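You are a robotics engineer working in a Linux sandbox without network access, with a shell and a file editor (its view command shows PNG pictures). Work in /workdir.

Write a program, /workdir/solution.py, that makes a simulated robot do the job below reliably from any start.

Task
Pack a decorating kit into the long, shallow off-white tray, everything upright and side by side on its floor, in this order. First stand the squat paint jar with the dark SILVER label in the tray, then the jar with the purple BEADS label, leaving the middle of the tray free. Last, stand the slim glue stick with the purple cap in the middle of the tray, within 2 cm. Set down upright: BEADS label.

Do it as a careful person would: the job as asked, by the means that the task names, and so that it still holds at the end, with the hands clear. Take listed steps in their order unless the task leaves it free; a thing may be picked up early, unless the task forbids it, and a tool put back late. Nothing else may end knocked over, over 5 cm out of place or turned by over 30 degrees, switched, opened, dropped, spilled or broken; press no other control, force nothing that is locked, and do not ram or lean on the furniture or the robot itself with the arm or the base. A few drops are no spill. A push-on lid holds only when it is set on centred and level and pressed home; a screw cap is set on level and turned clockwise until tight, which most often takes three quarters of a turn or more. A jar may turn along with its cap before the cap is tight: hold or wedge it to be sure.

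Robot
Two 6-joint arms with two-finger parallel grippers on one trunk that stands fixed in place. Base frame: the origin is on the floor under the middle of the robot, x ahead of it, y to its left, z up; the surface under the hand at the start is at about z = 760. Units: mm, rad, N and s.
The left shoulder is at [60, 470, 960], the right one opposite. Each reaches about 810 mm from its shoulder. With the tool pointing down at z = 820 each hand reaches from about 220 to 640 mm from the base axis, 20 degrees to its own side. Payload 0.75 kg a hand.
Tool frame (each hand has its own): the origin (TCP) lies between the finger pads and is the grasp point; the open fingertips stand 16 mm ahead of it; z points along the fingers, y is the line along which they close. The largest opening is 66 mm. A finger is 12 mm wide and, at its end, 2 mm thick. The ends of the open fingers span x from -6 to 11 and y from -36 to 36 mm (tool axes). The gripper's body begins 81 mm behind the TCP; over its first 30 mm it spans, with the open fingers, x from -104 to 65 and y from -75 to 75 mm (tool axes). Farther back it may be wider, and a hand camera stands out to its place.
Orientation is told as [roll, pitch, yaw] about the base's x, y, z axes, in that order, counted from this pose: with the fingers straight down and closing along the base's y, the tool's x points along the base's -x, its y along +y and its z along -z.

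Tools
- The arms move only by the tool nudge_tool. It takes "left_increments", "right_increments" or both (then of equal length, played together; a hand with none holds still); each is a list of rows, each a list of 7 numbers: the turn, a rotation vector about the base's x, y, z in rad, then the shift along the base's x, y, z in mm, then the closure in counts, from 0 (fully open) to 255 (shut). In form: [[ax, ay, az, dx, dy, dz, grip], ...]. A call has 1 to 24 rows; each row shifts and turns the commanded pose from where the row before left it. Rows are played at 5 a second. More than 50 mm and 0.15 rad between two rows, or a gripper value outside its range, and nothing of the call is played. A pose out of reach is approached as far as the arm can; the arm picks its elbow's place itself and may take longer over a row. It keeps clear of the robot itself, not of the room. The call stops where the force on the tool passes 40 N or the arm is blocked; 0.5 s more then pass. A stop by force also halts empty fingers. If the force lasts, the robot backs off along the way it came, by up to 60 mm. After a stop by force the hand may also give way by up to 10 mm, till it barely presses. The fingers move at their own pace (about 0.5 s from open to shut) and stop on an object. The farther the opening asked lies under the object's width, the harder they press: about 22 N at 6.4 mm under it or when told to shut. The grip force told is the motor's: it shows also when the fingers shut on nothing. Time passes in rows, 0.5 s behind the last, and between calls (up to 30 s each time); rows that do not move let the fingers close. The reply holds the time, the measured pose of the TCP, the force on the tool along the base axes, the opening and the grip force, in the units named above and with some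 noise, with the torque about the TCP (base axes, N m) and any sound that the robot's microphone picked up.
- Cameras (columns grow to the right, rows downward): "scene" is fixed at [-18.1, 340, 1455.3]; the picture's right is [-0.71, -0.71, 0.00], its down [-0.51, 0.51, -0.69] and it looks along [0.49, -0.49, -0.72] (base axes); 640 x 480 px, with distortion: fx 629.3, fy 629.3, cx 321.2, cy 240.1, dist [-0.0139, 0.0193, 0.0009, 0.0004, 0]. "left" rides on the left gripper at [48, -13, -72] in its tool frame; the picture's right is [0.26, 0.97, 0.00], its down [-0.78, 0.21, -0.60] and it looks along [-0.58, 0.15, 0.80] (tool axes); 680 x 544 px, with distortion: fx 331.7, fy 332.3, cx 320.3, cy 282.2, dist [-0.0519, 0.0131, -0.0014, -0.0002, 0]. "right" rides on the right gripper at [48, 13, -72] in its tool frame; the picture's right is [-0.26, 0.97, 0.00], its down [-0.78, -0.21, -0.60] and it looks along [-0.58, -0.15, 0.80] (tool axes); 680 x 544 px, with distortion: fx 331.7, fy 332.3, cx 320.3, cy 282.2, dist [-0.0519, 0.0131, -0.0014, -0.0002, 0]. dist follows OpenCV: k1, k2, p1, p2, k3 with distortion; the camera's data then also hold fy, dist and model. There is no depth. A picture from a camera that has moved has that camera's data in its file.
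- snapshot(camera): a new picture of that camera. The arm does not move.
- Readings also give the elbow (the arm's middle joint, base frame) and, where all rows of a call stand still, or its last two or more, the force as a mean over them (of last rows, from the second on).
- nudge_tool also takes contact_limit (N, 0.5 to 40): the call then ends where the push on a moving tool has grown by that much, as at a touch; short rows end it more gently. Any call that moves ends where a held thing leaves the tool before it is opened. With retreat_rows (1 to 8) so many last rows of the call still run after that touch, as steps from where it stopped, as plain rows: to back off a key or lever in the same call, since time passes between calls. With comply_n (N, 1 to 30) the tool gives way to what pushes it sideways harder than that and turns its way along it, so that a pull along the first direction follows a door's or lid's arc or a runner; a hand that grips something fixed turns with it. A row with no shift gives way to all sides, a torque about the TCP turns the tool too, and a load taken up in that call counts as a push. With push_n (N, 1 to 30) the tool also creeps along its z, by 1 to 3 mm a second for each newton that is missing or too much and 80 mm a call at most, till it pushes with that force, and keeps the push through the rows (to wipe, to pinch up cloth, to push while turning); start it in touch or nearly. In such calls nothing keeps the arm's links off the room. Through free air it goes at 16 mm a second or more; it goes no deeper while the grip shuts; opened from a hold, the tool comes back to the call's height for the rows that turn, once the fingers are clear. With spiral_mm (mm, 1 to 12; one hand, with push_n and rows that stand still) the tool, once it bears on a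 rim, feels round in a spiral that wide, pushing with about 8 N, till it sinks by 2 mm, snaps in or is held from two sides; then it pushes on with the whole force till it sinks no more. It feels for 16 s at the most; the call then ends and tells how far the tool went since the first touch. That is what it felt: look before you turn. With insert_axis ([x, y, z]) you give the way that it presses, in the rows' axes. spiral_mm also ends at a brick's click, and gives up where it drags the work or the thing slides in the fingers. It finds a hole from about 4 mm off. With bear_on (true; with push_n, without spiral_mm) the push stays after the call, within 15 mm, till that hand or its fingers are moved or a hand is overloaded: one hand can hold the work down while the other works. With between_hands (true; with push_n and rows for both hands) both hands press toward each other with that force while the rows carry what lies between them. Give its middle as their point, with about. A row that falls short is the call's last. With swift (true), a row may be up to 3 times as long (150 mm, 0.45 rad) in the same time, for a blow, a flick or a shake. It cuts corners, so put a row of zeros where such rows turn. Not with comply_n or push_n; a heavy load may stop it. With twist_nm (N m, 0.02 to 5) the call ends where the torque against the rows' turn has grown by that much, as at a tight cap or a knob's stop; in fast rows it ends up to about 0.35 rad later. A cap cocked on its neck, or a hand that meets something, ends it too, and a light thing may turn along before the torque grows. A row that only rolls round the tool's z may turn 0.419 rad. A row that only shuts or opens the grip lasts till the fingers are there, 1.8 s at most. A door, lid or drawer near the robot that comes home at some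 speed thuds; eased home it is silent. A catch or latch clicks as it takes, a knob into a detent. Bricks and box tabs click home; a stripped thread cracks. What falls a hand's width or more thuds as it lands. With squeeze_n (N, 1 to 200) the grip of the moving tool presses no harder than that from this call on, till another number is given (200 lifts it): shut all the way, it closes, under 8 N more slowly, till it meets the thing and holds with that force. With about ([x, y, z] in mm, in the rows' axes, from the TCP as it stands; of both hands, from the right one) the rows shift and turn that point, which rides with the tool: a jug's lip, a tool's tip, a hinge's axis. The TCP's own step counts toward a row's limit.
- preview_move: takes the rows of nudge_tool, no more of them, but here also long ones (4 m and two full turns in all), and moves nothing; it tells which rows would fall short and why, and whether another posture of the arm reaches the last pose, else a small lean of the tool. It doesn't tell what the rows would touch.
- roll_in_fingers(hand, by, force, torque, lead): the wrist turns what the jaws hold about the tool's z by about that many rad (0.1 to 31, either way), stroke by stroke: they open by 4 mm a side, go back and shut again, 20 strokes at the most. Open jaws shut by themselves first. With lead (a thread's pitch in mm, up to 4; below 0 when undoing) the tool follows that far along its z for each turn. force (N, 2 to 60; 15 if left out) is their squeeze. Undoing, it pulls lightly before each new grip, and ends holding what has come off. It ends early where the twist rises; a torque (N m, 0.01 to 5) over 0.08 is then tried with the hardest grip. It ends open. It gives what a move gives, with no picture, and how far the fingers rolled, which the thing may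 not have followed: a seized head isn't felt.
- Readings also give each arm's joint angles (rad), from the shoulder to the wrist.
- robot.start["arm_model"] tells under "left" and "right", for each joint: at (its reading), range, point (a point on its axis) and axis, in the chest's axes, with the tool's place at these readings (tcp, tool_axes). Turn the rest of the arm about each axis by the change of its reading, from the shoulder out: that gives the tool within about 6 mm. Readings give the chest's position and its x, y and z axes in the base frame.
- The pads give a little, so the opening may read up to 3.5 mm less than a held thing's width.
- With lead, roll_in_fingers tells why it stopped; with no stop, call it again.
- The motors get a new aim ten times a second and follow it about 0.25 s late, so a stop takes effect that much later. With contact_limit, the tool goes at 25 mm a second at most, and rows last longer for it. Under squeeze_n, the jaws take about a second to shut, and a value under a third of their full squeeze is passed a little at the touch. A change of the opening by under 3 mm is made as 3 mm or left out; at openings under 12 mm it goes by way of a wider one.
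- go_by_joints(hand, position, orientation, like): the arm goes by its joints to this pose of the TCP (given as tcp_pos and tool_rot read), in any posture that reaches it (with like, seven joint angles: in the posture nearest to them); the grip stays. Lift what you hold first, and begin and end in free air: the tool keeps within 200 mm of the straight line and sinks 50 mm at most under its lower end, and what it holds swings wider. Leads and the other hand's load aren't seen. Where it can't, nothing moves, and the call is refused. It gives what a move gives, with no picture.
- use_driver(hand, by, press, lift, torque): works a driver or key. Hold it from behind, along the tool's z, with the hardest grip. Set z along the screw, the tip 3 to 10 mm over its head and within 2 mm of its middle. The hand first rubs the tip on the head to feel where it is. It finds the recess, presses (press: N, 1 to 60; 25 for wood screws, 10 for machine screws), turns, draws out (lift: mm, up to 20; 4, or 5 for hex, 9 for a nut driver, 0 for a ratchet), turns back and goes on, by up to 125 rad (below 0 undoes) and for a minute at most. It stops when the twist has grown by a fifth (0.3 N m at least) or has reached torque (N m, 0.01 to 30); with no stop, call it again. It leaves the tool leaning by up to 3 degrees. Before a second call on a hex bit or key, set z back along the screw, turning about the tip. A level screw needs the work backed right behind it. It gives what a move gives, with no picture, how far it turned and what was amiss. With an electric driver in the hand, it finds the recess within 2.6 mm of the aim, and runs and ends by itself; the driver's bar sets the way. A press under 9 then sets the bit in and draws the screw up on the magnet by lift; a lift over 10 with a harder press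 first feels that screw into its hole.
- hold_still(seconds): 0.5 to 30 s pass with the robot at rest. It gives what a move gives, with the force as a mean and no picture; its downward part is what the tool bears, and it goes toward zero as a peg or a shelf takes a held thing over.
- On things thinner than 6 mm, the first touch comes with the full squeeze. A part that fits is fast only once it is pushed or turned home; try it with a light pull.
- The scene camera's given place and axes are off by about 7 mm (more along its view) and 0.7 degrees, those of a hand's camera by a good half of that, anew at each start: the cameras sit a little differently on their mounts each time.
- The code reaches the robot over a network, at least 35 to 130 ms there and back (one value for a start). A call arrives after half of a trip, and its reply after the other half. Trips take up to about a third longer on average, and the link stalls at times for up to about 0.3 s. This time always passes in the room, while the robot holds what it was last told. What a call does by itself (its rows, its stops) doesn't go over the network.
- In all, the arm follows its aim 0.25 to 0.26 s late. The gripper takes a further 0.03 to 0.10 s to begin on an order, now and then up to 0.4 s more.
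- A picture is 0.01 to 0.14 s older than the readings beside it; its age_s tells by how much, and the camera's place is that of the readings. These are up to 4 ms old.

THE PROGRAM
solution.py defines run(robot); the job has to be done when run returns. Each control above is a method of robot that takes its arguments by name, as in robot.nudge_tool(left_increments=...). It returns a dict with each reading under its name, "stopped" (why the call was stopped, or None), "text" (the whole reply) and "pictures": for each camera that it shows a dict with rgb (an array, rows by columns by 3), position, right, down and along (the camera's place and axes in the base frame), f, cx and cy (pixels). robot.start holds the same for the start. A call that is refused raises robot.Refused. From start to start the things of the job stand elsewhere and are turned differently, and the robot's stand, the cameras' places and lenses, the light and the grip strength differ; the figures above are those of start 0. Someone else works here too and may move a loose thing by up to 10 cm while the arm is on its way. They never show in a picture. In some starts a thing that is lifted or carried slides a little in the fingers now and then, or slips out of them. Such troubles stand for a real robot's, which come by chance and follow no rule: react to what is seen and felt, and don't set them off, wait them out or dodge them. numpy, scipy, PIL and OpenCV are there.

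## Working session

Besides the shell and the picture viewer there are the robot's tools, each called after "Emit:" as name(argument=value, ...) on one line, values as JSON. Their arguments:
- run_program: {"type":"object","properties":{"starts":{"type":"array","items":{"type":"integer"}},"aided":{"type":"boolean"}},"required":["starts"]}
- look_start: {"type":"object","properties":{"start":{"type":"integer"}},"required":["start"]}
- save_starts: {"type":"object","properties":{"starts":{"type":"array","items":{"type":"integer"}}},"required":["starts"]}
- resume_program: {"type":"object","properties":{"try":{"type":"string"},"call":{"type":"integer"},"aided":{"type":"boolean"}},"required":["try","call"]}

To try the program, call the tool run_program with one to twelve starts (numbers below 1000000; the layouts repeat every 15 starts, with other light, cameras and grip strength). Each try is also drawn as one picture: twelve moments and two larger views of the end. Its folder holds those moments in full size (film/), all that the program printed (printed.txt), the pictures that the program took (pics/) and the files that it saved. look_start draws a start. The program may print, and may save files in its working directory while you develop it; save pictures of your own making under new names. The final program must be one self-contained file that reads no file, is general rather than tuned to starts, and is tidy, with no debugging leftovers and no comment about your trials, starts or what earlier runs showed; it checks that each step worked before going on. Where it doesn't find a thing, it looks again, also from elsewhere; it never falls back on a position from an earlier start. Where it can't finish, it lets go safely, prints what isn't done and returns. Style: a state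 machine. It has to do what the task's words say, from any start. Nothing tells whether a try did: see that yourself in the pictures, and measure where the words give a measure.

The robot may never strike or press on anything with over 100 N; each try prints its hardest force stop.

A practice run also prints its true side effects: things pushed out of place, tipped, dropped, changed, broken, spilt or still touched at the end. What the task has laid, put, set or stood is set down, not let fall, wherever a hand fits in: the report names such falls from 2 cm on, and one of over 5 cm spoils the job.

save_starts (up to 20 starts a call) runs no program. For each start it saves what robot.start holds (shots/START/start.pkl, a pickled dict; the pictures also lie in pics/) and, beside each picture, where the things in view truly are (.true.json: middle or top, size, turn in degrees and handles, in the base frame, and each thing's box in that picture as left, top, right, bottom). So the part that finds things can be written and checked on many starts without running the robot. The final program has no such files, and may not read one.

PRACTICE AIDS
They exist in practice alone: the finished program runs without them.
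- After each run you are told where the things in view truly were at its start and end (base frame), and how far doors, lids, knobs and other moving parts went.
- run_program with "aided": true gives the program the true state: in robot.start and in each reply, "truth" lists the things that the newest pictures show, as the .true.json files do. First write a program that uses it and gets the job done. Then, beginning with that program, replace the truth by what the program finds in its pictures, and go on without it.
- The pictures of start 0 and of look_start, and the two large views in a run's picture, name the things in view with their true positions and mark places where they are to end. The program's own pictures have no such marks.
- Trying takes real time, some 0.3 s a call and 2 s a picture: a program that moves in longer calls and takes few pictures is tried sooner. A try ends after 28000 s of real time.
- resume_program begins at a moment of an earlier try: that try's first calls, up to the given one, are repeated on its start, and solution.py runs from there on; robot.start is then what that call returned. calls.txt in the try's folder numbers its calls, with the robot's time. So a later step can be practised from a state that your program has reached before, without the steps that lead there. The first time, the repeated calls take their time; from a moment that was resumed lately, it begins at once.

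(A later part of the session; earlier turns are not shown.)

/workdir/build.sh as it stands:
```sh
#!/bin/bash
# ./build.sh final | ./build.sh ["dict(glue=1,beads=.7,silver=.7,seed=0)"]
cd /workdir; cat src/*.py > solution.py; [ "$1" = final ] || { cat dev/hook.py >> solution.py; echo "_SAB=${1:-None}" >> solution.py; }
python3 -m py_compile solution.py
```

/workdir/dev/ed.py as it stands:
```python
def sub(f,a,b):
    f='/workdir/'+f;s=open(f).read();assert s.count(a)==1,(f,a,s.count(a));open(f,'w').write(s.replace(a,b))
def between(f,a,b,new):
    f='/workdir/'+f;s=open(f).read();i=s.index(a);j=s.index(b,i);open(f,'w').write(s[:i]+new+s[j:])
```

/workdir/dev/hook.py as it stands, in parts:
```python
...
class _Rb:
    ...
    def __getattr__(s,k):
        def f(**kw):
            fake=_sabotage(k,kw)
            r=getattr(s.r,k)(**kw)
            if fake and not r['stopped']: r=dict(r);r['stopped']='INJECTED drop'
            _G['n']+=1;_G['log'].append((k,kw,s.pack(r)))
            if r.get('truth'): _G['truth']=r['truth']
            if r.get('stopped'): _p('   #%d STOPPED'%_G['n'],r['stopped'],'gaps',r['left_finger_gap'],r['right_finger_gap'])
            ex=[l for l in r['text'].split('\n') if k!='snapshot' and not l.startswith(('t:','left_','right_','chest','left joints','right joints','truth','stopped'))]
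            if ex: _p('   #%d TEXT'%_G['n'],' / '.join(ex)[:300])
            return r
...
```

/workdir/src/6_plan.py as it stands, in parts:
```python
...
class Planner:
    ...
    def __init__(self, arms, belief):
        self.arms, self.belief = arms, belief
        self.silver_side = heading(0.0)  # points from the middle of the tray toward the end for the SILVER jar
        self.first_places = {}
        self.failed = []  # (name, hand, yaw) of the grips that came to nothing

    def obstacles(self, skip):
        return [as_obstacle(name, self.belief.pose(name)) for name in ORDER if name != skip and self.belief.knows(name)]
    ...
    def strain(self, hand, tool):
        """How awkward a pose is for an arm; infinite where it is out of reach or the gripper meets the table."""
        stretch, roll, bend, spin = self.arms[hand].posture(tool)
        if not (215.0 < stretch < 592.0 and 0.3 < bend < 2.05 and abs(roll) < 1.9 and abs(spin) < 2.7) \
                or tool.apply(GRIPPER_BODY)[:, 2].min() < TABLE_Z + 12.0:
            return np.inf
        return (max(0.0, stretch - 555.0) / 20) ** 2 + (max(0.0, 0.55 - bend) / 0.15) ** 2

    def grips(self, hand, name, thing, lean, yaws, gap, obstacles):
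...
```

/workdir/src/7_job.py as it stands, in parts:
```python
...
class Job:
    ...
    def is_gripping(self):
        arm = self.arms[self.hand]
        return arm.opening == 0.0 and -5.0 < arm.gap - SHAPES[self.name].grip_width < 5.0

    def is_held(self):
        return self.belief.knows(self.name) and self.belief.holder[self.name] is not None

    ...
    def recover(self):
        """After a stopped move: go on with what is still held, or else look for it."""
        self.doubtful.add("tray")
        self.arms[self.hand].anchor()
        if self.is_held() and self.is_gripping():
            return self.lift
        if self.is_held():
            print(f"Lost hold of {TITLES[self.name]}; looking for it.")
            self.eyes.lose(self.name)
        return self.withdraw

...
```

Emit:
run_program(starts=[36,39,40,41,42,43,44,45,46,47,48,49])

```text
start 36: the program ran to its end; ended at 156 s after 128 calls; force stops 0; side effects: none; picture: runs/019_start36/film.png
truly, at the start (base frame, mm): silver paint jar middle [430.0, 240.0, 790.0], turned -90.0 degrees; emblem tray top [571.0, 122.0, 763.0], turned 97.0 degrees; bead jar middle [430.0, -60.0, 799.0], turned -90.0 degrees; glue stick middle [420.0, 55.0, 808.0], turned 4.0 degrees; bead jar lid middle [430.0, -60.0, 835.0], turned -90.0 degrees; silver paint jar lid middle [430.0, 240.0, 817.0], turned -90.0 degrees; press screw middle [600.0, -275.0, 1000.0], turned to 0.0 degrees (shut 0.0, open 1800.0); press yoke middle [615.0, -275.0, 870.0], slid to 0.0 (shut 0.0, open 60.0); press platen middle [615.0, -275.0, 844.0], slid to -0.0 (shut 0.0, open 14.0); emblem tray middle [571.0, 122.0, 766.0], turned 97.0 degrees; glue brush middle [751.0, -35.0, 848.0], turned 60.0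 degrees; glue brush pot middle [735.0, -25.0, 802.0], turned -90.0 degrees; glue jar lid middle [725.0, 65.0, 817.0], turned -80.0 degrees; iron weight middle [745.0, -125.0, 796.0], turned -90.0 degrees
truly, at the end (base frame, mm): silver paint jar middle [567.0, 169.0, 796.0], turned -88.0 degrees; emblem tray top [571.0, 122.0, 763.0], turned 97.0 degrees; bead jar middle [577.0, 71.0, 803.0], turned -70.0 degrees; glue stick middle [573.0, 118.0, 812.0], turned -12.0 degrees; press screw middle [600.0, -275.0, 1000.0], turned to 0.0 degrees (shut 0.0, open 1800.0); press yoke middle [615.0, -275.0, 870.0], slid to 0.0 (shut 0.0, open 60.0); press platen middle [615.0, -275.0, 844.0], slid to -0.0 (shut 0.0, open 14.0); silver paint jar lid middle [569.0, 169.0, 823.0], turned -88.0 degrees; press-out ring middle [350.0, 800.0, 775.0], turned -90.0 degrees
truly, parts that move: press screw turns from 0 (shut) to 1800 (open) degrees: 0 at the start, 0 to 0 on the way, 0 at the end; press yoke slides from 0 (shut) to 60 (open) mm: 0 at the start, 0 to 0 on the way, 0 at the end; press platen slides from 0 (shut) to 14 (open) mm: -0 at the start, -0 to -0 on the way, -0 at the end; glue gun switch slides from 0 (shut) to 7 (open) mm: 0 at the start, 0 to 0 on the way, 0 at the end; glue gun trigger turns from 0 (shut) to 16 (open) degrees: -0 at the start, -0 to -0 on the way, -0 at the end; hot-melt stick slides from 0 (shut) to 64 (open) mm: 0 at the start, 0 to 0 on the way, 0 at the end
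A move ended early: stopped in row 5 (left hand): the held thing left the tool; the commanded pose is now the measured one
Lost hold of the BEADS jar; looking for it.
A move ended early: stopped in row 5 (left hand): the held thing left the tool; the commanded pose is now the measured one
Lost hold of the BEADS jar; looking for it.
The kit is packed.

start 39: the program ran to its end; ended at 108 s after 87 calls; force stops 0; side effects: none; picture: runs/019_start39/film.png
truly, at the start (base frame, mm): silver paint jar middle [430.0, 190.0, 790.0], turned -90.0 degrees; emblem tray top [543.0, 23.0, 763.0], turned -35.0 degrees; bead jar middle [430.0, -110.0, 799.0], turned -90.0 degrees; glue stick middle [423.0, -19.0, 808.0], turned -15.0 degrees; silver paint jar lid middle [430.0, 190.0, 817.0], turned -90.0 degrees; bead jar lid middle [430.0, -110.0, 835.0], turned -90.0 degrees; emblem tray middle [543.0, 23.0, 766.0], turned -35.0 degrees; press screw middle [600.0, -325.0, 1000.0], turned to 0.0 degrees (shut 0.0, open 1800.0)
truly, at the end (base frame, mm): silver paint jar middle [503.0, 50.0, 796.0], turned -95.0 degrees; bead jar middle [587.0, -7.0, 803.0], turned -62.0 degrees; glue stick middle [546.0, 22.0, 812.0], turned -5.0 degrees; press screw middle [600.0, -325.0, 1000.0], turned to 0.0 degrees (shut 0.0, open 1800.0); press yoke middle [615.0, -325.0, 870.0], slid to 0.0 (shut 0.0, open 60.0); press platen middle [615.0, -325.0, 844.0], slid to -0.0 (shut 0.0, open 14.0); press-out ring middle [350.0, 750.0, 775.0], turned -90.0 degrees; board clip middle [615.0, 564.0, 776.0], turned to -0.0 degrees (shut 0.0, open 28.0)
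truly, parts that move: press screw turns from 0 (shut) to 1800 (open) degrees: 0 at the start, 0 to 0 on the way, 0 at the end; press yoke slides from 0 (shut) to 60 (open) mm: 0 at the start, 0 to 0 on the way, 0 at the end; press platen slides from 0 (shut) to 14 (open) mm: -0 at the start, -0 to -0 on the way, -0 at the end; board clip turns from 0 (shut) to 28 (open) degrees: -0 at the start, -0 to -0 on the way, -0 at the end; glue gun switch slides from 0 (shut) to 7 (open) mm: 0 at the start, 0 to 0 on the way, 0 at the end; glue gun trigger turns from 0 (shut) to 16 (open) degrees: -0 at the start, -0 to -0 on the way, -0 at the end; hot-melt stick slides from 0 (shut) to 64 (open) mm: 0 at the start, 0 to 0 on the way, 0 at the end
The kit is packed.

start 40: the program ran to its end; ended at 107 s after 89 calls; force stops 0; side effects: none; picture: runs/019_start40/film.png
truly, at the start (base frame, mm): silver paint jar middle [430.0, 240.0, 790.0], turned -90.0 degrees; emblem tray top [576.0, 134.0, 763.0], turned -10.0 degrees; bead jar middle [430.0, -60.0, 799.0], turned -90.0 degrees; glue stick middle [470.0, 24.0, 808.0], turned -27.0 degrees; silver paint jar lid middle [430.0, 240.0, 817.0], turned -90.0 degrees; bead jar lid middle [430.0, -60.0, 835.0], turned -90.0 degrees; emblem tray middle [576.0, 134.0, 766.0], turned -10.0 degrees; press screw middle [600.0, -275.0, 1000.0], turned to 0.0 degrees (shut 0.0, open 1800.0); press yoke middle [615.0, -275.0, 870.0], slid to 0.0 (shut 0.0, open 60.0); press platen middle [615.0, -275.0, 844.0], slid to -0.0 (shut 0.0, open 14.0); glue jar lid middle [725.0, 65.0, 817.0], turned -80.0 degrees; board clip middle [615.0, 614.0, 776.0], turned to -0.0 degrees (shut 0.0, open 28.0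)
truly, at the end (base frame, mm): silver paint jar middle [529.0, 142.0, 796.0], turned -93.0 degrees; emblem tray top [576.0, 134.0, 763.0], turned -10.0 degrees; bead jar middle [626.0, 125.0, 803.0], turned -81.0 degrees; glue stick middle [581.0, 134.0, 812.0], turned 3.0 degrees; press screw middle [600.0, -275.0, 1000.0], turned to 0.0 degrees (shut 0.0, open 1800.0); press yoke middle [615.0, -275.0, 870.0], slid to 0.0 (shut 0.0, open 60.0); press platen middle [615.0, -275.0, 844.0], slid to -0.0 (shut 0.0, open 14.0); silver paint jar lid middle [529.0, 142.0, 823.0], turned -93.0 degrees; board clip middle [615.0, 614.0, 776.0], turned to -0.0 degrees (shut 0.0, open 28.0)
truly, parts that move: press screw turns from 0 (shut) to 1800 (open) degrees: 0 at the start, 0 to 0 on the way, 0 at the end; press yoke slides from 0 (shut) to 60 (open) mm: 0 at the start, 0 to 0 on the way, 0 at the end; press platen slides from 0 (shut) to 14 (open) mm: -0 at the start, -0 to -0 on the way, -0 at the end; board clip turns from 0 (shut) to 28 (open) degrees: -0 at the start, -0 to -0 on the way, -0 at the end; glue gun switch slides from 0 (shut) to 7 (open) mm: 0 at the start, 0 to 0 on the way, 0 at the end
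The kit is packed.

start 41: the program ran to its end; ended at 107 s after 86 calls; force stops 0; side effects: none; picture: runs/019_start41/film.png
truly, at the start (base frame, mm): silver paint jar middle [430.0, 190.0, 790.0], turned -90.0 degrees; emblem tray top [553.0, -19.0, 763.0], turned 60.0 degrees; bead jar middle [430.0, -110.0, 799.0], turned -90.0 degrees; glue stick middle [300.0, 78.0, 808.0], turned -84.0 degrees; bead jar lid middle [430.0, -110.0, 835.0], turned -90.0 degrees; silver paint jar lid middle [430.0, 190.0, 817.0], turned -90.0 degrees; press screw middle [600.0, -325.0, 1000.0], turned to 0.0 degrees (shut 0.0, open 1800.0); press yoke middle [615.0, -325.0, 870.0], slid to 0.0 (shut 0.0, open 60.0); emblem tray middle [553.0, -19.0, 766.0], turned 60.0 degrees; press platen middle [615.0, -325.0, 844.0], slid to -0.0 (shut 0.0, open 14.0); glue brush middle [751.0, -85.0, 848.0], turned 60.0 degrees; glue brush pot middle [735.0, -75.0, 802.0], turned -90.0 degrees; iron weight middle [745.0, -175.0, 796.0], turned -90.0 degrees; glue jar lid middle [725.0, 15.0, 817.0], turned -80.0 degrees; glue jar middle [725.0, 15.0, 790.0], turned -80.0 degrees
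truly, at the end (base frame, mm): silver paint jar middle [577.0, 22.0, 796.0], turned -124.0 degrees; emblem tray top [554.0, -19.0, 763.0], turned 59.0 degrees; bead jar middle [529.0, -61.0, 803.0], turned -93.0 degrees; glue stick middle [554.0, -21.0, 812.0], turned -96.0 degrees; press screw middle [600.0, -325.0, 1000.0], turned to 0.0 degrees (shut 0.0, open 1800.0); press yoke middle [615.0, -325.0, 870.0], slid to 0.0 (shut 0.0, open 60.0); press platen middle [615.0, -325.0, 844.0], slid to -0.0 (shut 0.0, open 14.0)
truly, parts that move: press screw turns from 0 (shut) to 1800 (open) degrees: 0 at the start, 0 to 0 on the way, 0 at the end; press yoke slides from 0 (shut) to 60 (open) mm: 0 at the start, 0 to 0 on the way, 0 at the end; press platen slides from 0 (shut) to 14 (open) mm: -0 at the start, -0 to -0 on the way, -0 at the end; board clip turns from 0 (shut) to 28 (open) degrees: -0 at the start, -0 to -0 on the way, -0 at the end; glue gun switch slides from 0 (shut) to 7 (open) mm: 0 at the start, 0 to 0 on the way, 0 at the end; glue gun trigger turns from 0 (shut) to 16 (open) degrees: -0 at the start, -0 to -0 on the way, -0 at the end; hot-melt stick slides from 0 (shut) to 64 (open) mm: 0 at the start, 0 to 0 on the way, 0 at the end
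The kit is packed.

start 42: the program ran to its end; ended at 122 s after 91 calls; force stops 0; side effects: none; picture: runs/019_start42/film.png
truly, at the start (base frame, mm): silver paint jar middle [430.0, 790.0, 790.0], turned -90.0 degrees; emblem tray top [578.0, 636.0, 763.0], turned 56.0 degrees; bead jar middle [430.0, 490.0, 799.0], turned -90.0 degrees; glue stick middle [269.0, 680.0, 808.0], turned 60.0 degrees; bead jar lid middle [430.0, 490.0, 835.0], turned -90.0 degrees; press screw middle [600.0, 275.0, 1000.0], turned to 0.0 degrees (shut 0.0, open 1800.0); press yoke middle [615.0, 275.0, 870.0], slid to 0.0 (shut 0.0, open 60.0); press platen middle [615.0, 275.0, 844.0], slid to -0.0 (shut 0.0, open 14.0)
truly, at the end (base frame, mm): silver paint jar middle [607.0, 675.0, 795.0], turned -114.0 degrees; emblem tray top [580.0, 635.0, 763.0], turned 55.0 degrees; bead jar middle [550.0, 594.0, 803.0], turned -79.0 degrees; glue stick middle [578.0, 634.0, 812.0], turned 63.0 degrees; press screw middle [600.0, 275.0, 1000.0], turned to 0.0 degrees (shut 0.0, open 1800.0); bead jar lid middle [550.0, 594.0, 839.0], turned -79.0 degrees; press yoke middle [615.0, 275.0, 870.0], slid to 0.0 (shut 0.0, open 60.0); press platen middle [615.0, 275.0, 844.0], slid to -0.0 (shut 0.0, open 14.0); emblem tray middle [580.0, 635.0, 766.0], turned 55.0 degrees; silver paint jar lid middle [605.0, 676.0, 822.0], turned -114.0 degrees
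truly, parts that move: press screw turns from 0 (shut) to 1800 (open) degrees: 0 at the start, 0 to 0 on the way, 0 at the end; press yoke slides from 0 (shut) to 60 (open) mm: 0 at the start, 0 to 0 on the way, 0 at the end; press platen slides from 0 (shut) to 14 (open) mm: -0 at the start, -0 to -0 on the way, -0 at the end; board clip turns from 0 (shut) to 28 (open) degrees: -0 at the start, -0 to -0 on the way, -0 at the end; glue gun switch slides from 0 (shut) to 7 (open) mm: 0 at the start, 0 to 0 on the way, 0 at the end
The kit is packed.

start 43: the program ran to its end; ended at 115 s after 88 calls; force stops 0; side effects: none; picture: runs/019_start43/film.png
truly, at the start (base frame, mm): silver paint jar middle [430.0, 190.0, 790.0], turned -90.0 degrees; emblem tray top [539.0, -1.0, 763.0], turned -114.0 degrees; bead jar middle [430.0, -110.0, 799.0], turned -90.0 degrees; glue stick middle [350.0, 64.0, 808.0], turned -66.0 degrees; bead jar lid middle [430.0, -110.0, 835.0], turned -90.0 degrees; press screw middle [600.0, -325.0, 1000.0], turned to 0.0 degrees (shut 0.0, open 1800.0); silver paint jar lid middle [430.0, 190.0, 817.0], turned -90.0 degrees; press yoke middle [615.0, -325.0, 870.0], slid to 0.0 (shut 0.0, open 60.0); press platen middle [615.0, -325.0, 844.0], slid to -0.0 (shut 0.0, open 14.0); emblem tray middle [539.0, -1.0, 766.0], turned -114.0 degrees; glue brush middle [751.0, -84.0, 848.0], turned 60.0 degrees; iron weight middle [745.0, -175.0, 796.0], turned -90.0 degrees; glue brush pot middle [735.0, -75.0, 802.0], turned -90.0 degrees; glue jar lid middle [725.0, 15.0, 817.0], turned -80.0 degrees; glue jar middle [725.0, 15.0, 790.0], turned -80.0 degrees
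truly, at the end (base frame, mm): silver paint jar middle [557.0, 40.0, 796.0], turned -63.0 degrees; emblem tray top [539.0, -1.0, 763.0], turned -114.0 degrees; bead jar middle [520.0, -48.0, 803.0], turned -92.0 degrees; glue stick middle [538.0, -5.0, 812.0], turned -69.0 degrees; press screw middle [600.0, -325.0, 1000.0], turned to 0.0 degrees (shut 0.0, open 1800.0); press yoke middle [615.0, -325.0, 870.0], slid to 0.0 (shut 0.0, open 60.0); press platen middle [615.0, -325.0, 844.0], slid to -0.0 (shut 0.0, open 14.0); press-out ring middle [350.0, 750.0, 775.0], turned -90.0 degrees; board clip middle [615.0, 564.0, 776.0], turned to -0.0 degrees (shut 0.0, open 28.0)
truly, parts that move: press screw turns from 0 (shut) to 1800 (open) degrees: 0 at the start, 0 to 0 on the way, 0 at the end; press yoke slides from 0 (shut) to 60 (open) mm: 0 at the start, 0 to 0 on the way, 0 at the end; press platen slides from 0 (shut) to 14 (open) mm: -0 at the start, -0 to -0 on the way, -0 at the end; board clip turns from 0 (shut) to 28 (open) degrees: -0 at the start, -0 to -0 on the way, -0 at the end; glue gun switch slides from 0 (shut) to 7 (open) mm: 0 at the start, 0 to 0 on the way, 0 at the end; glue gun trigger turns from 0 (shut) to 16 (open) degrees: -0 at the start, -0 to -0 on the way, -0 at the end; hot-melt stick slides from 0 (shut) to 64 (open) mm: 0 at the start, 0 to 0 on the way, 0 at the end
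The kit is packed.

start 44: the program ran to its end; ended at 114 s after 88 calls; force stops 0; side effects: none; picture: runs/019_start44/film.png
truly, at the start (base frame, mm): silver paint jar middle [430.0, 190.0, 790.0], turned -90.0 degrees; emblem tray top [527.0, -77.0, 763.0], turned -81.0 degrees; bead jar middle [430.0, -110.0, 799.0], turned -90.0 degrees; glue stick middle [475.0, 118.0, 808.0], turned 174.0 degrees; silver paint jar lid middle [430.0, 190.0, 817.0], turned -90.0 degrees; bead jar lid middle [430.0, -110.0, 835.0], turned -90.0 degrees; emblem tray middle [527.0, -77.0, 766.0], turned -81.0 degrees; glue jar lid middle [725.0, 15.0, 817.0], turned -80.0 degrees; glue jar middle [725.0, 15.0, 790.0], turned -80.0 degrees; press screw middle [600.0, -325.0, 1000.0], turned to 0.0 degrees (shut 0.0, open 1800.0); glue brush middle [751.0, -84.0, 848.0], turned 60.0 degrees; glue brush pot middle [735.0, -75.0, 802.0], turned -90.0 degrees
truly, at the end (base frame, mm): silver paint jar middle [520.0, -28.0, 795.0], turned -70.0 degrees; bead jar middle [536.0, -127.0, 803.0], turned -98.0 degrees; glue stick middle [528.0, -78.0, 812.0], turned 180.0 degrees; press screw middle [600.0, -325.0, 1000.0], turned to 0.0 degrees (shut 0.0, open 1800.0); press yoke middle [615.0, -325.0, 870.0], slid to 0.0 (shut 0.0, open 60.0); press platen middle [615.0, -325.0, 844.0], slid to -0.0 (shut 0.0, open 14.0); press-out ring middle [350.0, 750.0, 775.0], turned -90.0 degrees; board clip middle [615.0, 564.0, 776.0], turned to -0.0 degrees (shut 0.0, open 28.0); bead jar lid middle [536.0, -127.0, 839.0], turned -98.0 degrees
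truly, parts that move: press screw turns from 0 (shut) to 1800 (open) degrees: 0 at the start, 0 to 0 on the way, 0 at the end; press yoke slides from 0 (shut) to 60 (open) mm: 0 at the start, 0 to 0 on the way, 0 at the end; press platen slides from 0 (shut) to 14 (open) mm: -0 at the start, -0 to -0 on the way, -0 at the end; board clip turns from 0 (shut) to 28 (open) degrees: -0 at the start, -0 to -0 on the way, -0 at the end; glue gun switch slides from 0 (shut) to 7 (open) mm: 0 at the start, 0 to 0 on the way, 0 at the end; hot-melt stick slides from 0 (shut) to 64 (open) mm: 0 at the start, 0 to 0 on the way, 0 at the end
The kit is packed.

start 45: the program ran to its end; ended at 109 s after 86 calls; force stops 0; side effects: none; picture: runs/019_start45/film.png
truly, at the start (base frame, mm): silver paint jar middle [430.0, 190.0, 790.0], turned -90.0 degrees; emblem tray top [476.0, 39.0, 763.0], turned -73.0 degrees; bead jar middle [430.0, -110.0, 799.0], turned -90.0 degrees; glue stick middle [334.0, 77.0, 808.0], turned -71.0 degrees; bead jar lid middle [430.0, -110.0, 835.0], turned -90.0 degrees; emblem tray middle [476.0, 39.0, 766.0], turned -73.0 degrees; press screw middle [600.0, -325.0, 1000.0], turned to 0.0 degrees (shut 0.0, open 1800.0); silver paint jar lid middle [430.0, 190.0, 817.0], turned -90.0 degrees; press yoke middle [615.0, -325.0, 870.0], slid to 0.0 (shut 0.0, open 60.0); press platen middle [615.0, -325.0, 844.0], slid to -0.0 (shut 0.0, open 14.0); glue brush middle [751.0, -84.0, 848.0], turned 60.0 degrees; glue brush pot middle [735.0, -75.0, 802.0], turned -90.0 degrees; glue jar lid middle [725.0, 15.0, 817.0], turned -80.0 degrees; iron weight middle [745.0, -175.0, 796.0], turned -90.0 degrees; glue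 jar middle [725.0, 15.0, 790.0], turned -80.0 degrees
truly, at the end (base frame, mm): silver paint jar middle [462.0, 84.0, 797.0], turned -96.0 degrees; bead jar middle [490.0, -10.0, 803.0], turned -87.0 degrees; glue stick middle [479.0, 36.0, 812.0], turned -77.0 degrees; press screw middle [600.0, -325.0, 1000.0], turned to 0.0 degrees (shut 0.0, open 1800.0); press yoke middle [615.0, -325.0, 870.0], slid to 0.0 (shut 0.0, open 60.0); press platen middle [615.0, -325.0, 844.0], slid to -0.0 (shut 0.0, open 14.0); silver paint jar lid middle [462.0, 84.0, 824.0], turned -96.0 degrees
truly, parts that move: press screw turns from 0 (shut) to 1800 (open) degrees: 0 at the start, 0 to 0 on the way, 0 at the end; press yoke slides from 0 (shut) to 60 (open) mm: 0 at the start, 0 to 0 on the way, 0 at the end; press platen slides from 0 (shut) to 14 (open) mm: -0 at the start, -0 to -0 on the way, -0 at the end; board clip turns from 0 (shut) to 28 (open) degrees: -0 at the start, -0 to -0 on the way, -0 at the end; glue gun switch slides from 0 (shut) to 7 (open) mm: 0 at the start, 0 to 0 on the way, 0 at the end; hot-melt stick slides from 0 (shut) to 64 (open) mm: 0 at the start, 0 to 0 on the way, 0 at the end
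The kit is packed.

start 46: the program ran to its end; ended at 107 s after 94 calls; force stops 0; side effects: none; picture: runs/019_start46/film.png
truly, at the start (base frame, mm): silver paint jar middle [430.0, 190.0, 790.0], turned -90.0 degrees; emblem tray top [549.0, 83.0, 763.0], turned 69.0 degrees; bead jar middle [430.0, -110.0, 799.0], turned -90.0 degrees; glue stick middle [366.0, 11.0, 808.0], turned -1.0 degrees; silver paint jar lid middle [430.0, 190.0, 817.0], turned -90.0 degrees; bead jar lid middle [430.0, -110.0, 835.0], turned -90.0 degrees; emblem tray middle [549.0, 83.0, 766.0], turned 69.0 degrees; press screw middle [600.0, -325.0, 1000.0], turned to 0.0 degrees (shut 0.0, open 1800.0); glue jar lid middle [725.0, 15.0, 817.0], turned -80.0 degrees; glue jar middle [725.0, 15.0, 790.0], turned -80.0 degrees
truly, at the end (base frame, mm): silver paint jar middle [567.0, 128.0, 796.0], turned -87.0 degrees; bead jar middle [530.0, 34.0, 803.0], turned -74.0 degrees; glue stick middle [551.0, 80.0, 812.0], turned -33.0 degrees; press screw middle [600.0, -325.0, 1000.0], turned to 0.0 degrees (shut 0.0, open 1800.0); press yoke middle [615.0, -325.0, 870.0], slid to 0.0 (shut 0.0, open 60.0); press platen middle [615.0, -325.0, 844.0], slid to -0.0 (shut 0.0, open 14.0); press-out ring middle [350.0, 750.0, 775.0], turned -90.0 degrees; board clip middle [615.0, 564.0, 776.0], turned to -0.0 degrees (shut 0.0, open 28.0); silver paint jar lid middle [565.0, 129.0, 823.0], turned -87.0 degrees
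truly, parts that move: press screw turns from 0 (shut) to 1800 (open) degrees: 0 at the start, 0 to 0 on the way, 0 at the end; press yoke slides from 0 (shut) to 60 (open) mm: 0 at the start, 0 to 0 on the way, 0 at the end; press platen slides from 0 (shut) to 14 (open) mm: -0 at the start, -0 to -0 on the way, -0 at the end; board clip turns from 0 (shut) to 28 (open) degrees: -0 at the start, -0 to -0 on the way, -0 at the end; glue gun switch slides from 0 (shut) to 7 (open) mm: 0 at the start, 0 to 0 on the way, 0 at the end
The kit is packed.

start 47: the program ran to its end; ended at 114 s after 100 calls; force stops 1, the hardest at 40 N; side effects: none; picture: runs/019_start47/film.png
truly, at the start (base frame, mm): silver paint jar middle [430.0, 240.0, 790.0], turned -90.0 degrees; emblem tray top [512.0, 86.0, 763.0], turned -162.0 degrees; bead jar middle [430.0, -60.0, 799.0], turned -90.0 degrees; glue stick middle [352.0, -34.0, 808.0], turned 21.0 degrees; bead jar lid middle [430.0, -60.0, 835.0], turned -90.0 degrees; silver paint jar lid middle [430.0, 240.0, 817.0], turned -90.0 degrees; emblem tray middle [512.0, 86.0, 766.0], turned -162.0 degrees; press screw middle [600.0, -275.0, 1000.0], turned to 0.0 degrees (shut 0.0, open 1800.0); press yoke middle [615.0, -275.0, 870.0], slid to 0.0 (shut 0.0, open 60.0); press platen middle [615.0, -275.0, 844.0], slid to -0.0 (shut 0.0, open 14.0); glue jar lid middle [725.0, 65.0, 817.0], turned -80.0 degrees; glue brush middle [751.0, -34.0, 848.0], turned 60.0 degrees; glue brush pot middle [735.0, -25.0, 802.0], turned -90.0 degrees; glue jar middle [725.0, 65.0, 790.0], turned -80.0 degrees; iron weight middle [745.0, -125.0, 796.0], turned -90.0 degrees
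truly, at the end (base frame, mm): silver paint jar middle [466.0, 70.0, 796.0], turned -103.0 degrees; emblem tray top [512.0, 86.0, 763.0], turned -162.0 degrees; bead jar middle [562.0, 105.0, 803.0], turned -71.0 degrees; glue stick middle [516.0, 89.0, 812.0], turned 87.0 degrees; press screw middle [600.0, -275.0, 1000.0], turned to 0.0 degrees (shut 0.0, open 1800.0); press yoke middle [615.0, -275.0, 870.0], slid to 0.0 (shut 0.0, open 60.0); press platen middle [615.0, -275.0, 844.0], slid to -0.0 (shut 0.0, open 14.0); board clip middle [615.0, 614.0, 776.0], turned to -0.0 degrees (shut 0.0, open 28.0); silver paint jar lid middle [466.0, 68.0, 823.0], turned -103.0 degrees; press-out ring middle [350.0, 800.0, 775.0], turned -90.0 degrees
truly, parts that move: press screw turns from 0 (shut) to 1800 (open) degrees: 0 at the start, 0 to 0 on the way, 0 at the end; press yoke slides from 0 (shut) to 60 (open) mm: 0 at the start, 0 to 0 on the way, 0 at the end; press platen slides from 0 (shut) to 14 (open) mm: -0 at the start, -0 to -0 on the way, -0 at the end; board clip turns from 0 (shut) to 28 (open) degrees: -0 at the start, -0 to -0 on the way, -0 at the end; glue gun switch slides from 0 (shut) to 7 (open) mm: 0 at the start, 0 to 0 on the way, 0 at the end; glue gun trigger turns from 0 (shut) to 16 (open) degrees: -0 at the start, -0 to -0 on the way, -0 at the end
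A move ended early: stopped in row 3 (left hand): the force on the tool passed its limit at 40 N (the readings are from after the stop); the commanded pose is now the measured one
The kit is packed.

start 48: the program ran to its end; ended at 100 s after 84 calls; force stops 0; side effects: none; picture: runs/019_start48/film.png
truly, at the start (base frame, mm): silver paint jar middle [430.0, 190.0, 790.0], turned -90.0 degrees; emblem tray top [498.0, 34.0, 763.0], turned -120.0 degrees; bead jar middle [430.0, -110.0, 799.0], turned -90.0 degrees; glue stick middle [360.0, 17.0, 808.0], turned 118.0 degrees; silver paint jar lid middle [430.0, 190.0, 817.0], turned -90.0 degrees; bead jar lid middle [430.0, -110.0, 835.0], turned -90.0 degrees; press screw middle [600.0, -325.0, 1000.0], turned to 0.0 degrees (shut 0.0, open 1800.0); emblem tray middle [498.0, 34.0, 766.0], turned -120.0 degrees; press yoke middle [615.0, -325.0, 870.0], slid to 0.0 (shut 0.0, open 60.0); press platen middle [615.0, -325.0, 844.0], slid to -0.0 (shut 0.0, open 14.0); board clip middle [615.0, 564.0, 776.0], turned to -0.0 degrees (shut 0.0, open 28.0); clipboard middle [710.0, 465.0, 768.0], turned 44.0 degrees; glue jar lid middle [725.0, 15.0, 817.0], turned -80.0 degrees
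truly, at the end (base frame, mm): silver paint jar middle [523.0, 75.0, 796.0], turned -93.0 degrees; emblem tray top [498.0, 34.0, 763.0], turned -120.0 degrees; bead jar middle [473.0, -11.0, 803.0], turned -86.0 degrees; glue stick middle [497.0, 31.0, 812.0], turned 123.0 degrees; press screw middle [600.0, -325.0, 1000.0], turned to 0.0 degrees (shut 0.0, open 1800.0); press yoke middle [615.0, -325.0, 870.0], slid to 0.0 (shut 0.0, open 60.0); press platen middle [615.0, -325.0, 844.0], slid to -0.0 (shut 0.0, open 14.0)
truly, parts that move: press screw turns from 0 (shut) to 1800 (open) degrees: 0 at the start, 0 to 0 on the way, 0 at the end; press yoke slides from 0 (shut) to 60 (open) mm: 0 at the start, 0 to 0 on the way, 0 at the end; press platen slides from 0 (shut) to 14 (open) mm: -0 at the start, -0 to -0 on the way, -0 at the end; board clip turns from 0 (shut) to 28 (open) degrees: -0 at the start, -0 to -0 on the way, -0 at the end; glue gun switch slides from 0 (shut) to 7 (open) mm: 0 at the start, 0 to 0 on the way, 0 at the end; hot-melt stick slides from 0 (shut) to 64 (open) mm: 0 at the start, 0 to 0 on the way, 0 at the end
The kit is packed.

start 49: the program ran to its end; ended at 100 s after 92 calls; force stops 0; side effects: none; picture: runs/019_start49/film.png
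truly, at the start (base frame, mm): silver paint jar middle [430.0, 240.0, 790.0], turned -90.0 degrees; emblem tray top [568.0, 122.0, 763.0], turned -147.0 degrees; bead jar middle [430.0, -60.0, 799.0], turned -90.0 degrees; glue stick middle [433.0, 32.0, 808.0], turned -92.0 degrees; bead jar lid middle [430.0, -60.0, 835.0], turned -90.0 degrees; silver paint jar lid middle [430.0, 240.0, 817.0], turned -90.0 degrees; press screw middle [600.0, -275.0, 1000.0], turned to 0.0 degrees (shut 0.0, open 1800.0); emblem tray middle [568.0, 122.0, 766.0], turned -147.0 degrees; press yoke middle [615.0, -275.0, 870.0], slid to 0.0 (shut 0.0, open 60.0); press platen middle [615.0, -275.0, 844.0], slid to -0.0 (shut 0.0, open 14.0)
truly, at the end (base frame, mm): silver paint jar middle [528.0, 95.0, 796.0], turned -99.0 degrees; emblem tray top [569.0, 121.0, 763.0], turned -147.0 degrees; bead jar middle [611.0, 148.0, 803.0], turned -65.0 degrees; glue stick middle [571.0, 124.0, 812.0], turned -31.0 degrees; press screw middle [600.0, -275.0, 1000.0], turned to 0.0 degrees (shut 0.0, open 1800.0); press yoke middle [615.0, -275.0, 870.0], slid to 0.0 (shut 0.0, open 60.0); press platen middle [615.0, -275.0, 844.0], slid to -0.0 (shut 0.0, open 14.0); board clip middle [615.0, 614.0, 776.0], turned to -0.0 degrees (shut 0.0, open 28.0); press-out ring middle [350.0, 800.0, 775.0], turned -90.0 degrees
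truly, parts that move: press screw turns from 0 (shut) to 1800 (open) degrees: 0 at the start, 0 to 0 on the way, 0 at the end; press yoke slides from 0 (shut) to 60 (open) mm: 0 at the start, 0 to 0 on the way, 0 at the end; press platen slides from 0 (shut) to 14 (open) mm: -0 at the start, -0 to -0 on the way, -0 at the end; board clip turns from 0 (shut) to 28 (open) degrees: -0 at the start, -0 to -0 on the way, -0 at the end; glue gun switch slides from 0 (shut) to 7 (open) mm: 0 at the start, 0 to 0 on the way, 0 at the end; glue gun trigger turns from 0 (shut) to 16 (open) degrees: -0 at the start, -0 to -0 on the way, -0 at the end
The kit is packed.
```

```bash
cd /workdir && python3 dev/s.py 019
```

```text
start36  Sl15:glchdR(48,-1,8)w Bl30:glc[RECOVER]w{46 bmo}?b Bl25:gl[RECOVER]w{64 bmo}?b Bl25:glchdR(-50,1,3)w Gl25:glchdR(-4,0,5)w IF
      #41 STOPPED stopped in row 5 (left hand): SLIP gaps 0.0 65.9
      #59 STOPPED stopped in row 5 (left hand): SLIP gaps 0.0 65.9
start39  Sl20:glchdR(49,-0,8)w Br40:glchdR(-52,-0,4)w Gl30:glchdR(-3,1,5)w?g IF
start40  Sl15:glchdR(48,-0,7)w Bl30:glchdR(-50,-0,5)w Gl20:glchdR(-6,-1,4)w?g IF
start41  Sl40:glchdR(48,-0,7)w Br25:glchdR(-49,1,5)w Gr30:glchdR(0,0,5)w IF
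start42  Sl15:glchdR(49,1,7)w Bl8:gl{46S tmi}chdR(-51,1,4)w Gl15:glchdR(1,3,4)w IF
start43  Sl30:glchdR(46,0,7)w Br20:glchdR(-52,-1,4)w Gr30:glchdR(-4,0,4)w IF
start44  Sl35:glchdR(49,-0,6)w Br15:glchdR(-51,0,4)w Gl45:glchdR(-2,0,4)w IF
start45  Sl8:glchdR(47,-0,7)w Br20:glchdR(-51,2,4)w Gl15:glchdR(-5,-2,4)w IF
start46  Sl15:glchdR(48,-2,8)w Bl35:glchdR(-51,-1,4)w Gl25:gl{74 gmo}chdR(-1,-0,4)w IF
start47  Sl8:glchdR(-49,1,7)w Bl25:glc[RECOVER]lchdR(52,2,4)w Gl15:glchdR(4,1,4)w?g IF
      #49 STOPPED stopped in row 3 (left hand): the force on the tool passed its limit at 40 N (the readings are fro
      #49 TEXT stops so far: 1, the hardest at 40 N
      #50 TEXT stops so far: 1, the hardest at 40 N
      #54 TEXT stops so far: 1, the hardest at 40 N
      #57 TEXT stops so far: 1, the hardest at 40 N
      #60 TEXT stops so far: 1, the hardest at 40 N
      #63 TEXT stops so far: 1, the hardest at 40 N
      #65 TEXT stops so far: 1, the hardest at 40 N
      #66 TEXT stops so far: 1, the hardest at 40 N
      #67 TEXT stops so far: 1, the hardest at 40 N
      #69 TEXT stops so far: 1, the hardest at 40 N
      #71 TEXT stops so far: 1, the hardest at 40 N
      #73 TEXT stops so far: 1, the hardest at 40 N
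      #75 TEXT stops so far: 1, the hardest at 40 N
      #77 TEXT stops so far: 1, the hardest at 40 N
      #79 TEXT stops so far: 1, the hardest at 40 N
      #82 TEXT stops so far: 1, the hardest at 40 N
      #84 TEXT stops so far: 1, the hardest at 40 N
      #87 TEXT stops so far: 1, the hardest at 40 N
      #92 TEXT stops so far: 1, the hardest at 40 N
      #94 TEXT stops so far: 1, the hardest at 40 N
      #95 TEXT stops so far: 1, the hardest at 40 N
      #96 TEXT stops so far: 1, the hardest at 40 N
      #98 TEXT stops so far: 1, the hardest at 40 N
start48  Sl15:glchdR(48,0,6)w Br20:glchdR(-52,-1,4)w Gr30:glchdR(-4,1,3)w IF
start49  Sl15:glchdR(-49,-2,8)w Bl30:glchdR(51,1,5)w Gl25:glchdR(6,0,6)w?g IF
```

```bash
cd /workdir && python3 - <<'E'
import sys;sys.path.insert(0,'dev')
from ed import *
sub('dev/hook.py',"'truth','stopped'))","'truth','stopped','stops so far'))")
E
grep -n -B12 -A22 'STOPPED' runs/019_start47/dbg.txt | grep -v 'stops so far' | cut -c1-190; python3 - <<'E'
import pickle,numpy as np
np.set_printoptions(precision=2,suppress=True,linewidth=200)
L=pickle.load(open('/workdir/runs/019_start47/log.pkl','rb'))
for n in range(40,56):
    k,kw,r=L[n]
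    if k!='snapshot': print(n,k,r['t'],r['left_tcp_pos'],r['left_force'],r['left_joint angles'],r.get('sound'))
print(np.array(L[49][1]['left_increments']))
print(L[49][2]['text'][:300])
E
```

```text
51-GRASP beads 
52-   #39 move l [419.2 -58.3 841.7] err(r,t,z) [-0.4  1.7  0.9] lead [  0  -5 -17   7  -6  -6]
53-   #40 look l b:seen(0.90/72/4)  inhand[-1.1 -1.  -0. ] gap66.1 intray[-123.4 -112.7   -0. ] tilt0.0  
54-LIFT beads 
55-   #42 look l b:seen(0.97/49/1)  inhand[-0.4 -0.1 -0.2] gap50.7 intray[-122.9 -112.4   -0.8] tilt0.3  
56-   #43 move l [420.  -57.8 873.5] err(r,t,z) [-0.5 -1.2 -3.8] lead [ -2 -60  -8   1  -6  -1]
57-   #44 look S s:seen(0.98/14/0) t:seen(0.70/18/0)  inhand[-0.4 -0.1 -0.2] gap50.7 intray[-124.3 -111.4   28.4] tilt0.9  
58-   #45 look l b:seen(0.98/48/0)  inhand[-0.4 -0.1 -0.1] gap50.7 intray[-124.3 -111.4   28.3] tilt1.0  
59-CARRY beads 
60-   #46 move l [568.7  41.8 877.4] err(r,t,z) [-0.1 -0.1 -3.7] lead [ -4 -12 -10   4  -2   1]
61-   #47 look l b:hidd(0.42/33/0)  inhand[-0.4 -0.1 -0.1] gap50.7 intray[ 50.6 -64.4  32.3] tilt0.4  
62-   #48 look S g:seen(0.76/18/0)  inhand[-0.4 -0.1 -0.1] gap50.7 intray[ 50.6 -64.4  32.3] tilt0.4  
63:   #49 STOPPED stopped in row 3 (left hand): the force on the tool passed its limit at 40 N (the readings are from after the stop); the commanded pose is now the measured one gaps 50.7 66
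65-RECOVER beads 
67-LIFT beads 
68-   #51 look l b:seen(0.72/40/0)  inhand[-0.4 -0.1 -0.1] gap50.7 intray[ 49.6 -53.8  26.2] tilt0.9  
69-   #52 look S g:seen(0.70/17/0)  inhand[-0.4 -0.1 -0.1] gap50.7 intray[ 49.6 -53.7  26.2] tilt0.9  
70-   #53 look l b:seen(0.72/40/0)  inhand[-0.4 -0.1 -0.1] gap50.7 intray[ 49.6 -53.7  26.2] tilt0.9  
71-CARRY beads 
73-   #54 move l [548.2 103.4 877.4] err(r,t,z) [-0.3 -0.1 -1.2] lead [ -1 -59   4  -3  -6   3]
74-   #55 look l b:seen(0.99/48/0)  inhand[-0.4 -0.1 -0.1] gap50.7 intray[50.   0.1 34.8] tilt0.2  
75-   #56 look S s:seen(0.97/23/0) g:seen(0.78/19/0) t:seen(0.67/9/0)  inhand[-0.4 -0.1 -0.1] gap50.7 intray[50.   0.  34.8] tilt0.2  
76-HOVER beads 
78-   #57 move l [550.6 101.7 866.4] err(r,t,z) [-2.8  0.9 -3.2] lead [  3  -1 -12  -3   2   4]
79-   #58 look l b:seen(0.95/47/0)  inhand[-0.4 -0.1 -0.1] gap50.7 intray[52.6 -1.4 21.9] tilt1.5  
80-   #59 look S s:seen(0.97/23/0) g:seen(0.75/18/0)  inhand[-0.4 -0.1 -0.1] gap50.7 intray[52.6 -1.4 21.9] tilt1.5  
82-   #60 trim {0: 1.6, 4: -8.3} got [ 0  7  0 -4 -9  3]
83-   #61 look l b:seen(0.94/46/0)  inhand[-0.5 -0.1 -0.1] gap50.7 intray[53.8 -1.9 18.4] tilt1.6  
84-   #62 look S s:seen(0.97/23/0) g:seen(0.83/20/0)  inhand[-0.5 -0.1 -0.1] gap50.7 intray[53.8 -1.9 18.4] tilt1.6  
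85-LOWER beads 
41 nudge_tool 55.5 [423.6, -66.8, 843.8] [10.5, -16.4, -0.1] [0.984, 0.878, 0.0, 0.979, -0.045, 0.808, 0.101] None
43 nudge_tool 57.4 [424.0, -66.2, 873.3] [2.1, -3.4, -9.3] [0.986, 0.85, 0.0, 0.929, -0.045, 0.897, 0.099] None
46 nudge_tool 61.4 [574.9, 35.4, 876.2] [-28.3, 24.7, -3.3] [0.723, 0.986, 0.0, 0.658, -0.087, 1.021, 0.175] None
49 nudge_tool 63.1 [571.3, 44.9, 874.0] [-26.3, 23.1, -3.9] [0.716, 0.939, 0.0, 0.757, -0.086, 0.979, 0.169] None
50 go_by_joints 64.0 [571.1, 44.3, 870.5] [20.4, -17.1, 0.7] [0.716, 0.944, 0.0, 0.757, -0.087, 0.974, 0.169] None
54 nudge_tool 66.9 [554.6, 96.7, 880.0] [22.7, -18.3, -3.6] [0.656, 0.714, 0.0, 1.166, -0.044, 0.78, 0.094] None
[[ -0.02  -0.03  -0.01  -2.8    6.08  25.27 255.  ]
 [ -0.    -0.    -0.    -2.55   7.73   0.07 255.  ]
 [ -0.    -0.    -0.    -2.54   7.75   0.07 255.  ]
 [ -0.    -0.    -0.    -2.53   7.77   0.07 255.  ]
 [ -0.    -0.    -0.    -2.53   7.78   0.07 255.  ]
 [ -0.    -0.    -0.    -2.52   7.79   0.08 255.  ]
 [ -0.    -0.    -0.    -2.51   7.81   0.08 255.  ]
 [ -0.    -0.    -0.    -2.5    7.82   0.08 255.  ]
 [  0.     0.     0.     0.     0.     0.   255.  ]]
t: 63.1
left_tcp_pos: [571.3, 44.9, 874.0]
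left_tool_rot: [0.009, -0.473, -0.578]
left_force: [-26.3, 23.1, -3.9]
left_torque: [-0.24, -0.24, -0.06]
left_finger_gap: 50.7
left_grip_force: 33.1
left_joint angles: [0.716, 0.939, 0.0, 0.757, -0.086, 0.979, 0.169]
left_elbow: [269.0, 287.8, 1089.0]
righ
```

```bash
cd /workdir && cat > dev/force.py <<'E'
import sys,glob,pickle,numpy as np
for a in sys.argv[1:]:
  out=[]
  for d in sorted(glob.glob(f'/workdir/runs/{a}*')):
    L=pickle.load(open(d+'/log.pkl','rb'))
    f=[(np.linalg.norm(r[h+'_force']),r[h+'_joint angles'][3],n) for n,(k,kw,r) in enumerate(L) if k!='snapshot' for h in('left','right')]
    out.append('%s:%.0fN q%.2f #%d minq%.2f'%(d.split('start')[-1],*max(f),min(x[1] for x in f)))
  print(' | '.join(out))
E
python3 dev/force.py 017 018 019
```

```text
19:28N q0.89 #83 minq0.85 | 21:33N q0.79 #89 minq0.79 | 24:32N q0.85 #47 minq0.85 | 25:32N q0.94 #90 minq0.93 | 26:32N q0.77 #74 minq0.77 | 27:22N q1.17 #38 minq0.83 | 28:34N q0.73 #96 minq0.73 | 29:33N q0.84 #20 minq0.78 | 30:29N q0.96 #49 minq0.95 | 31:31N q0.92 #78 minq0.86
32:30N q1.08 #83 minq0.94 | 33:33N q0.90 #87 minq0.85 | 34:30N q0.88 #152 minq0.80 | 35:33N q0.68 #52 minq0.61 | 37:29N q0.93 #34 minq0.87 | 38:19N q1.75 #18 minq0.35
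36:33N q0.81 #83 minq0.81 | 39:34N q0.86 #71 minq0.79 | 40:28N q0.92 #46 minq0.92 | 41:35N q0.79 #74 minq0.73 | 42:22N q1.25 #32 minq0.22 | 43:33N q0.93 #84 minq0.78 | 44:34N q0.75 #73 minq0.75 | 45:29N q1.04 #52 minq0.94 | 46:31N q0.85 #91 minq0.81 | 47:38N q0.66 #46 minq0.66 | 48:31N q0.90 #69 minq0.90 | 49:30N q0.89 #87 minq0.81
```

```bash
cd /workdir && python3 - <<'E'
import sys;sys.path.insert(0,'dev')
from ed import *
sub('src/6_plan.py','''        self.failed = []  # (name, hand, yaw) of the grips that came to nothing
''','''        self.failed = []  # (name, hand, yaw) of the grips that came to nothing
        self.easy_stretch = 555.0  # the straighter the arm beyond this, the more its friction reads as a force
''')
sub('src/6_plan.py','''        return (max(0.0, stretch - 555.0) / 20) ** 2 + (max(0.0, 0.55 - bend) / 0.15) ** 2
''','''        beyond = max(0.0, stretch - self.easy_stretch)
        return (beyond / 20) ** 2 + (max(0.0, beyond - 25.0) / 6) ** 2 + (max(0.0, 0.55 - bend) / 0.15) ** 2
''')
sub('src/7_job.py','''        if self.is_held() and self.is_gripping():
            return self.lift
''','''        if self.is_held() and self.is_gripping():
            self.planner.easy_stretch = max(535.0, self.planner.easy_stretch - 4.0)
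            return self.lift
''')
E
./build.sh
```

```text
(no output)
```

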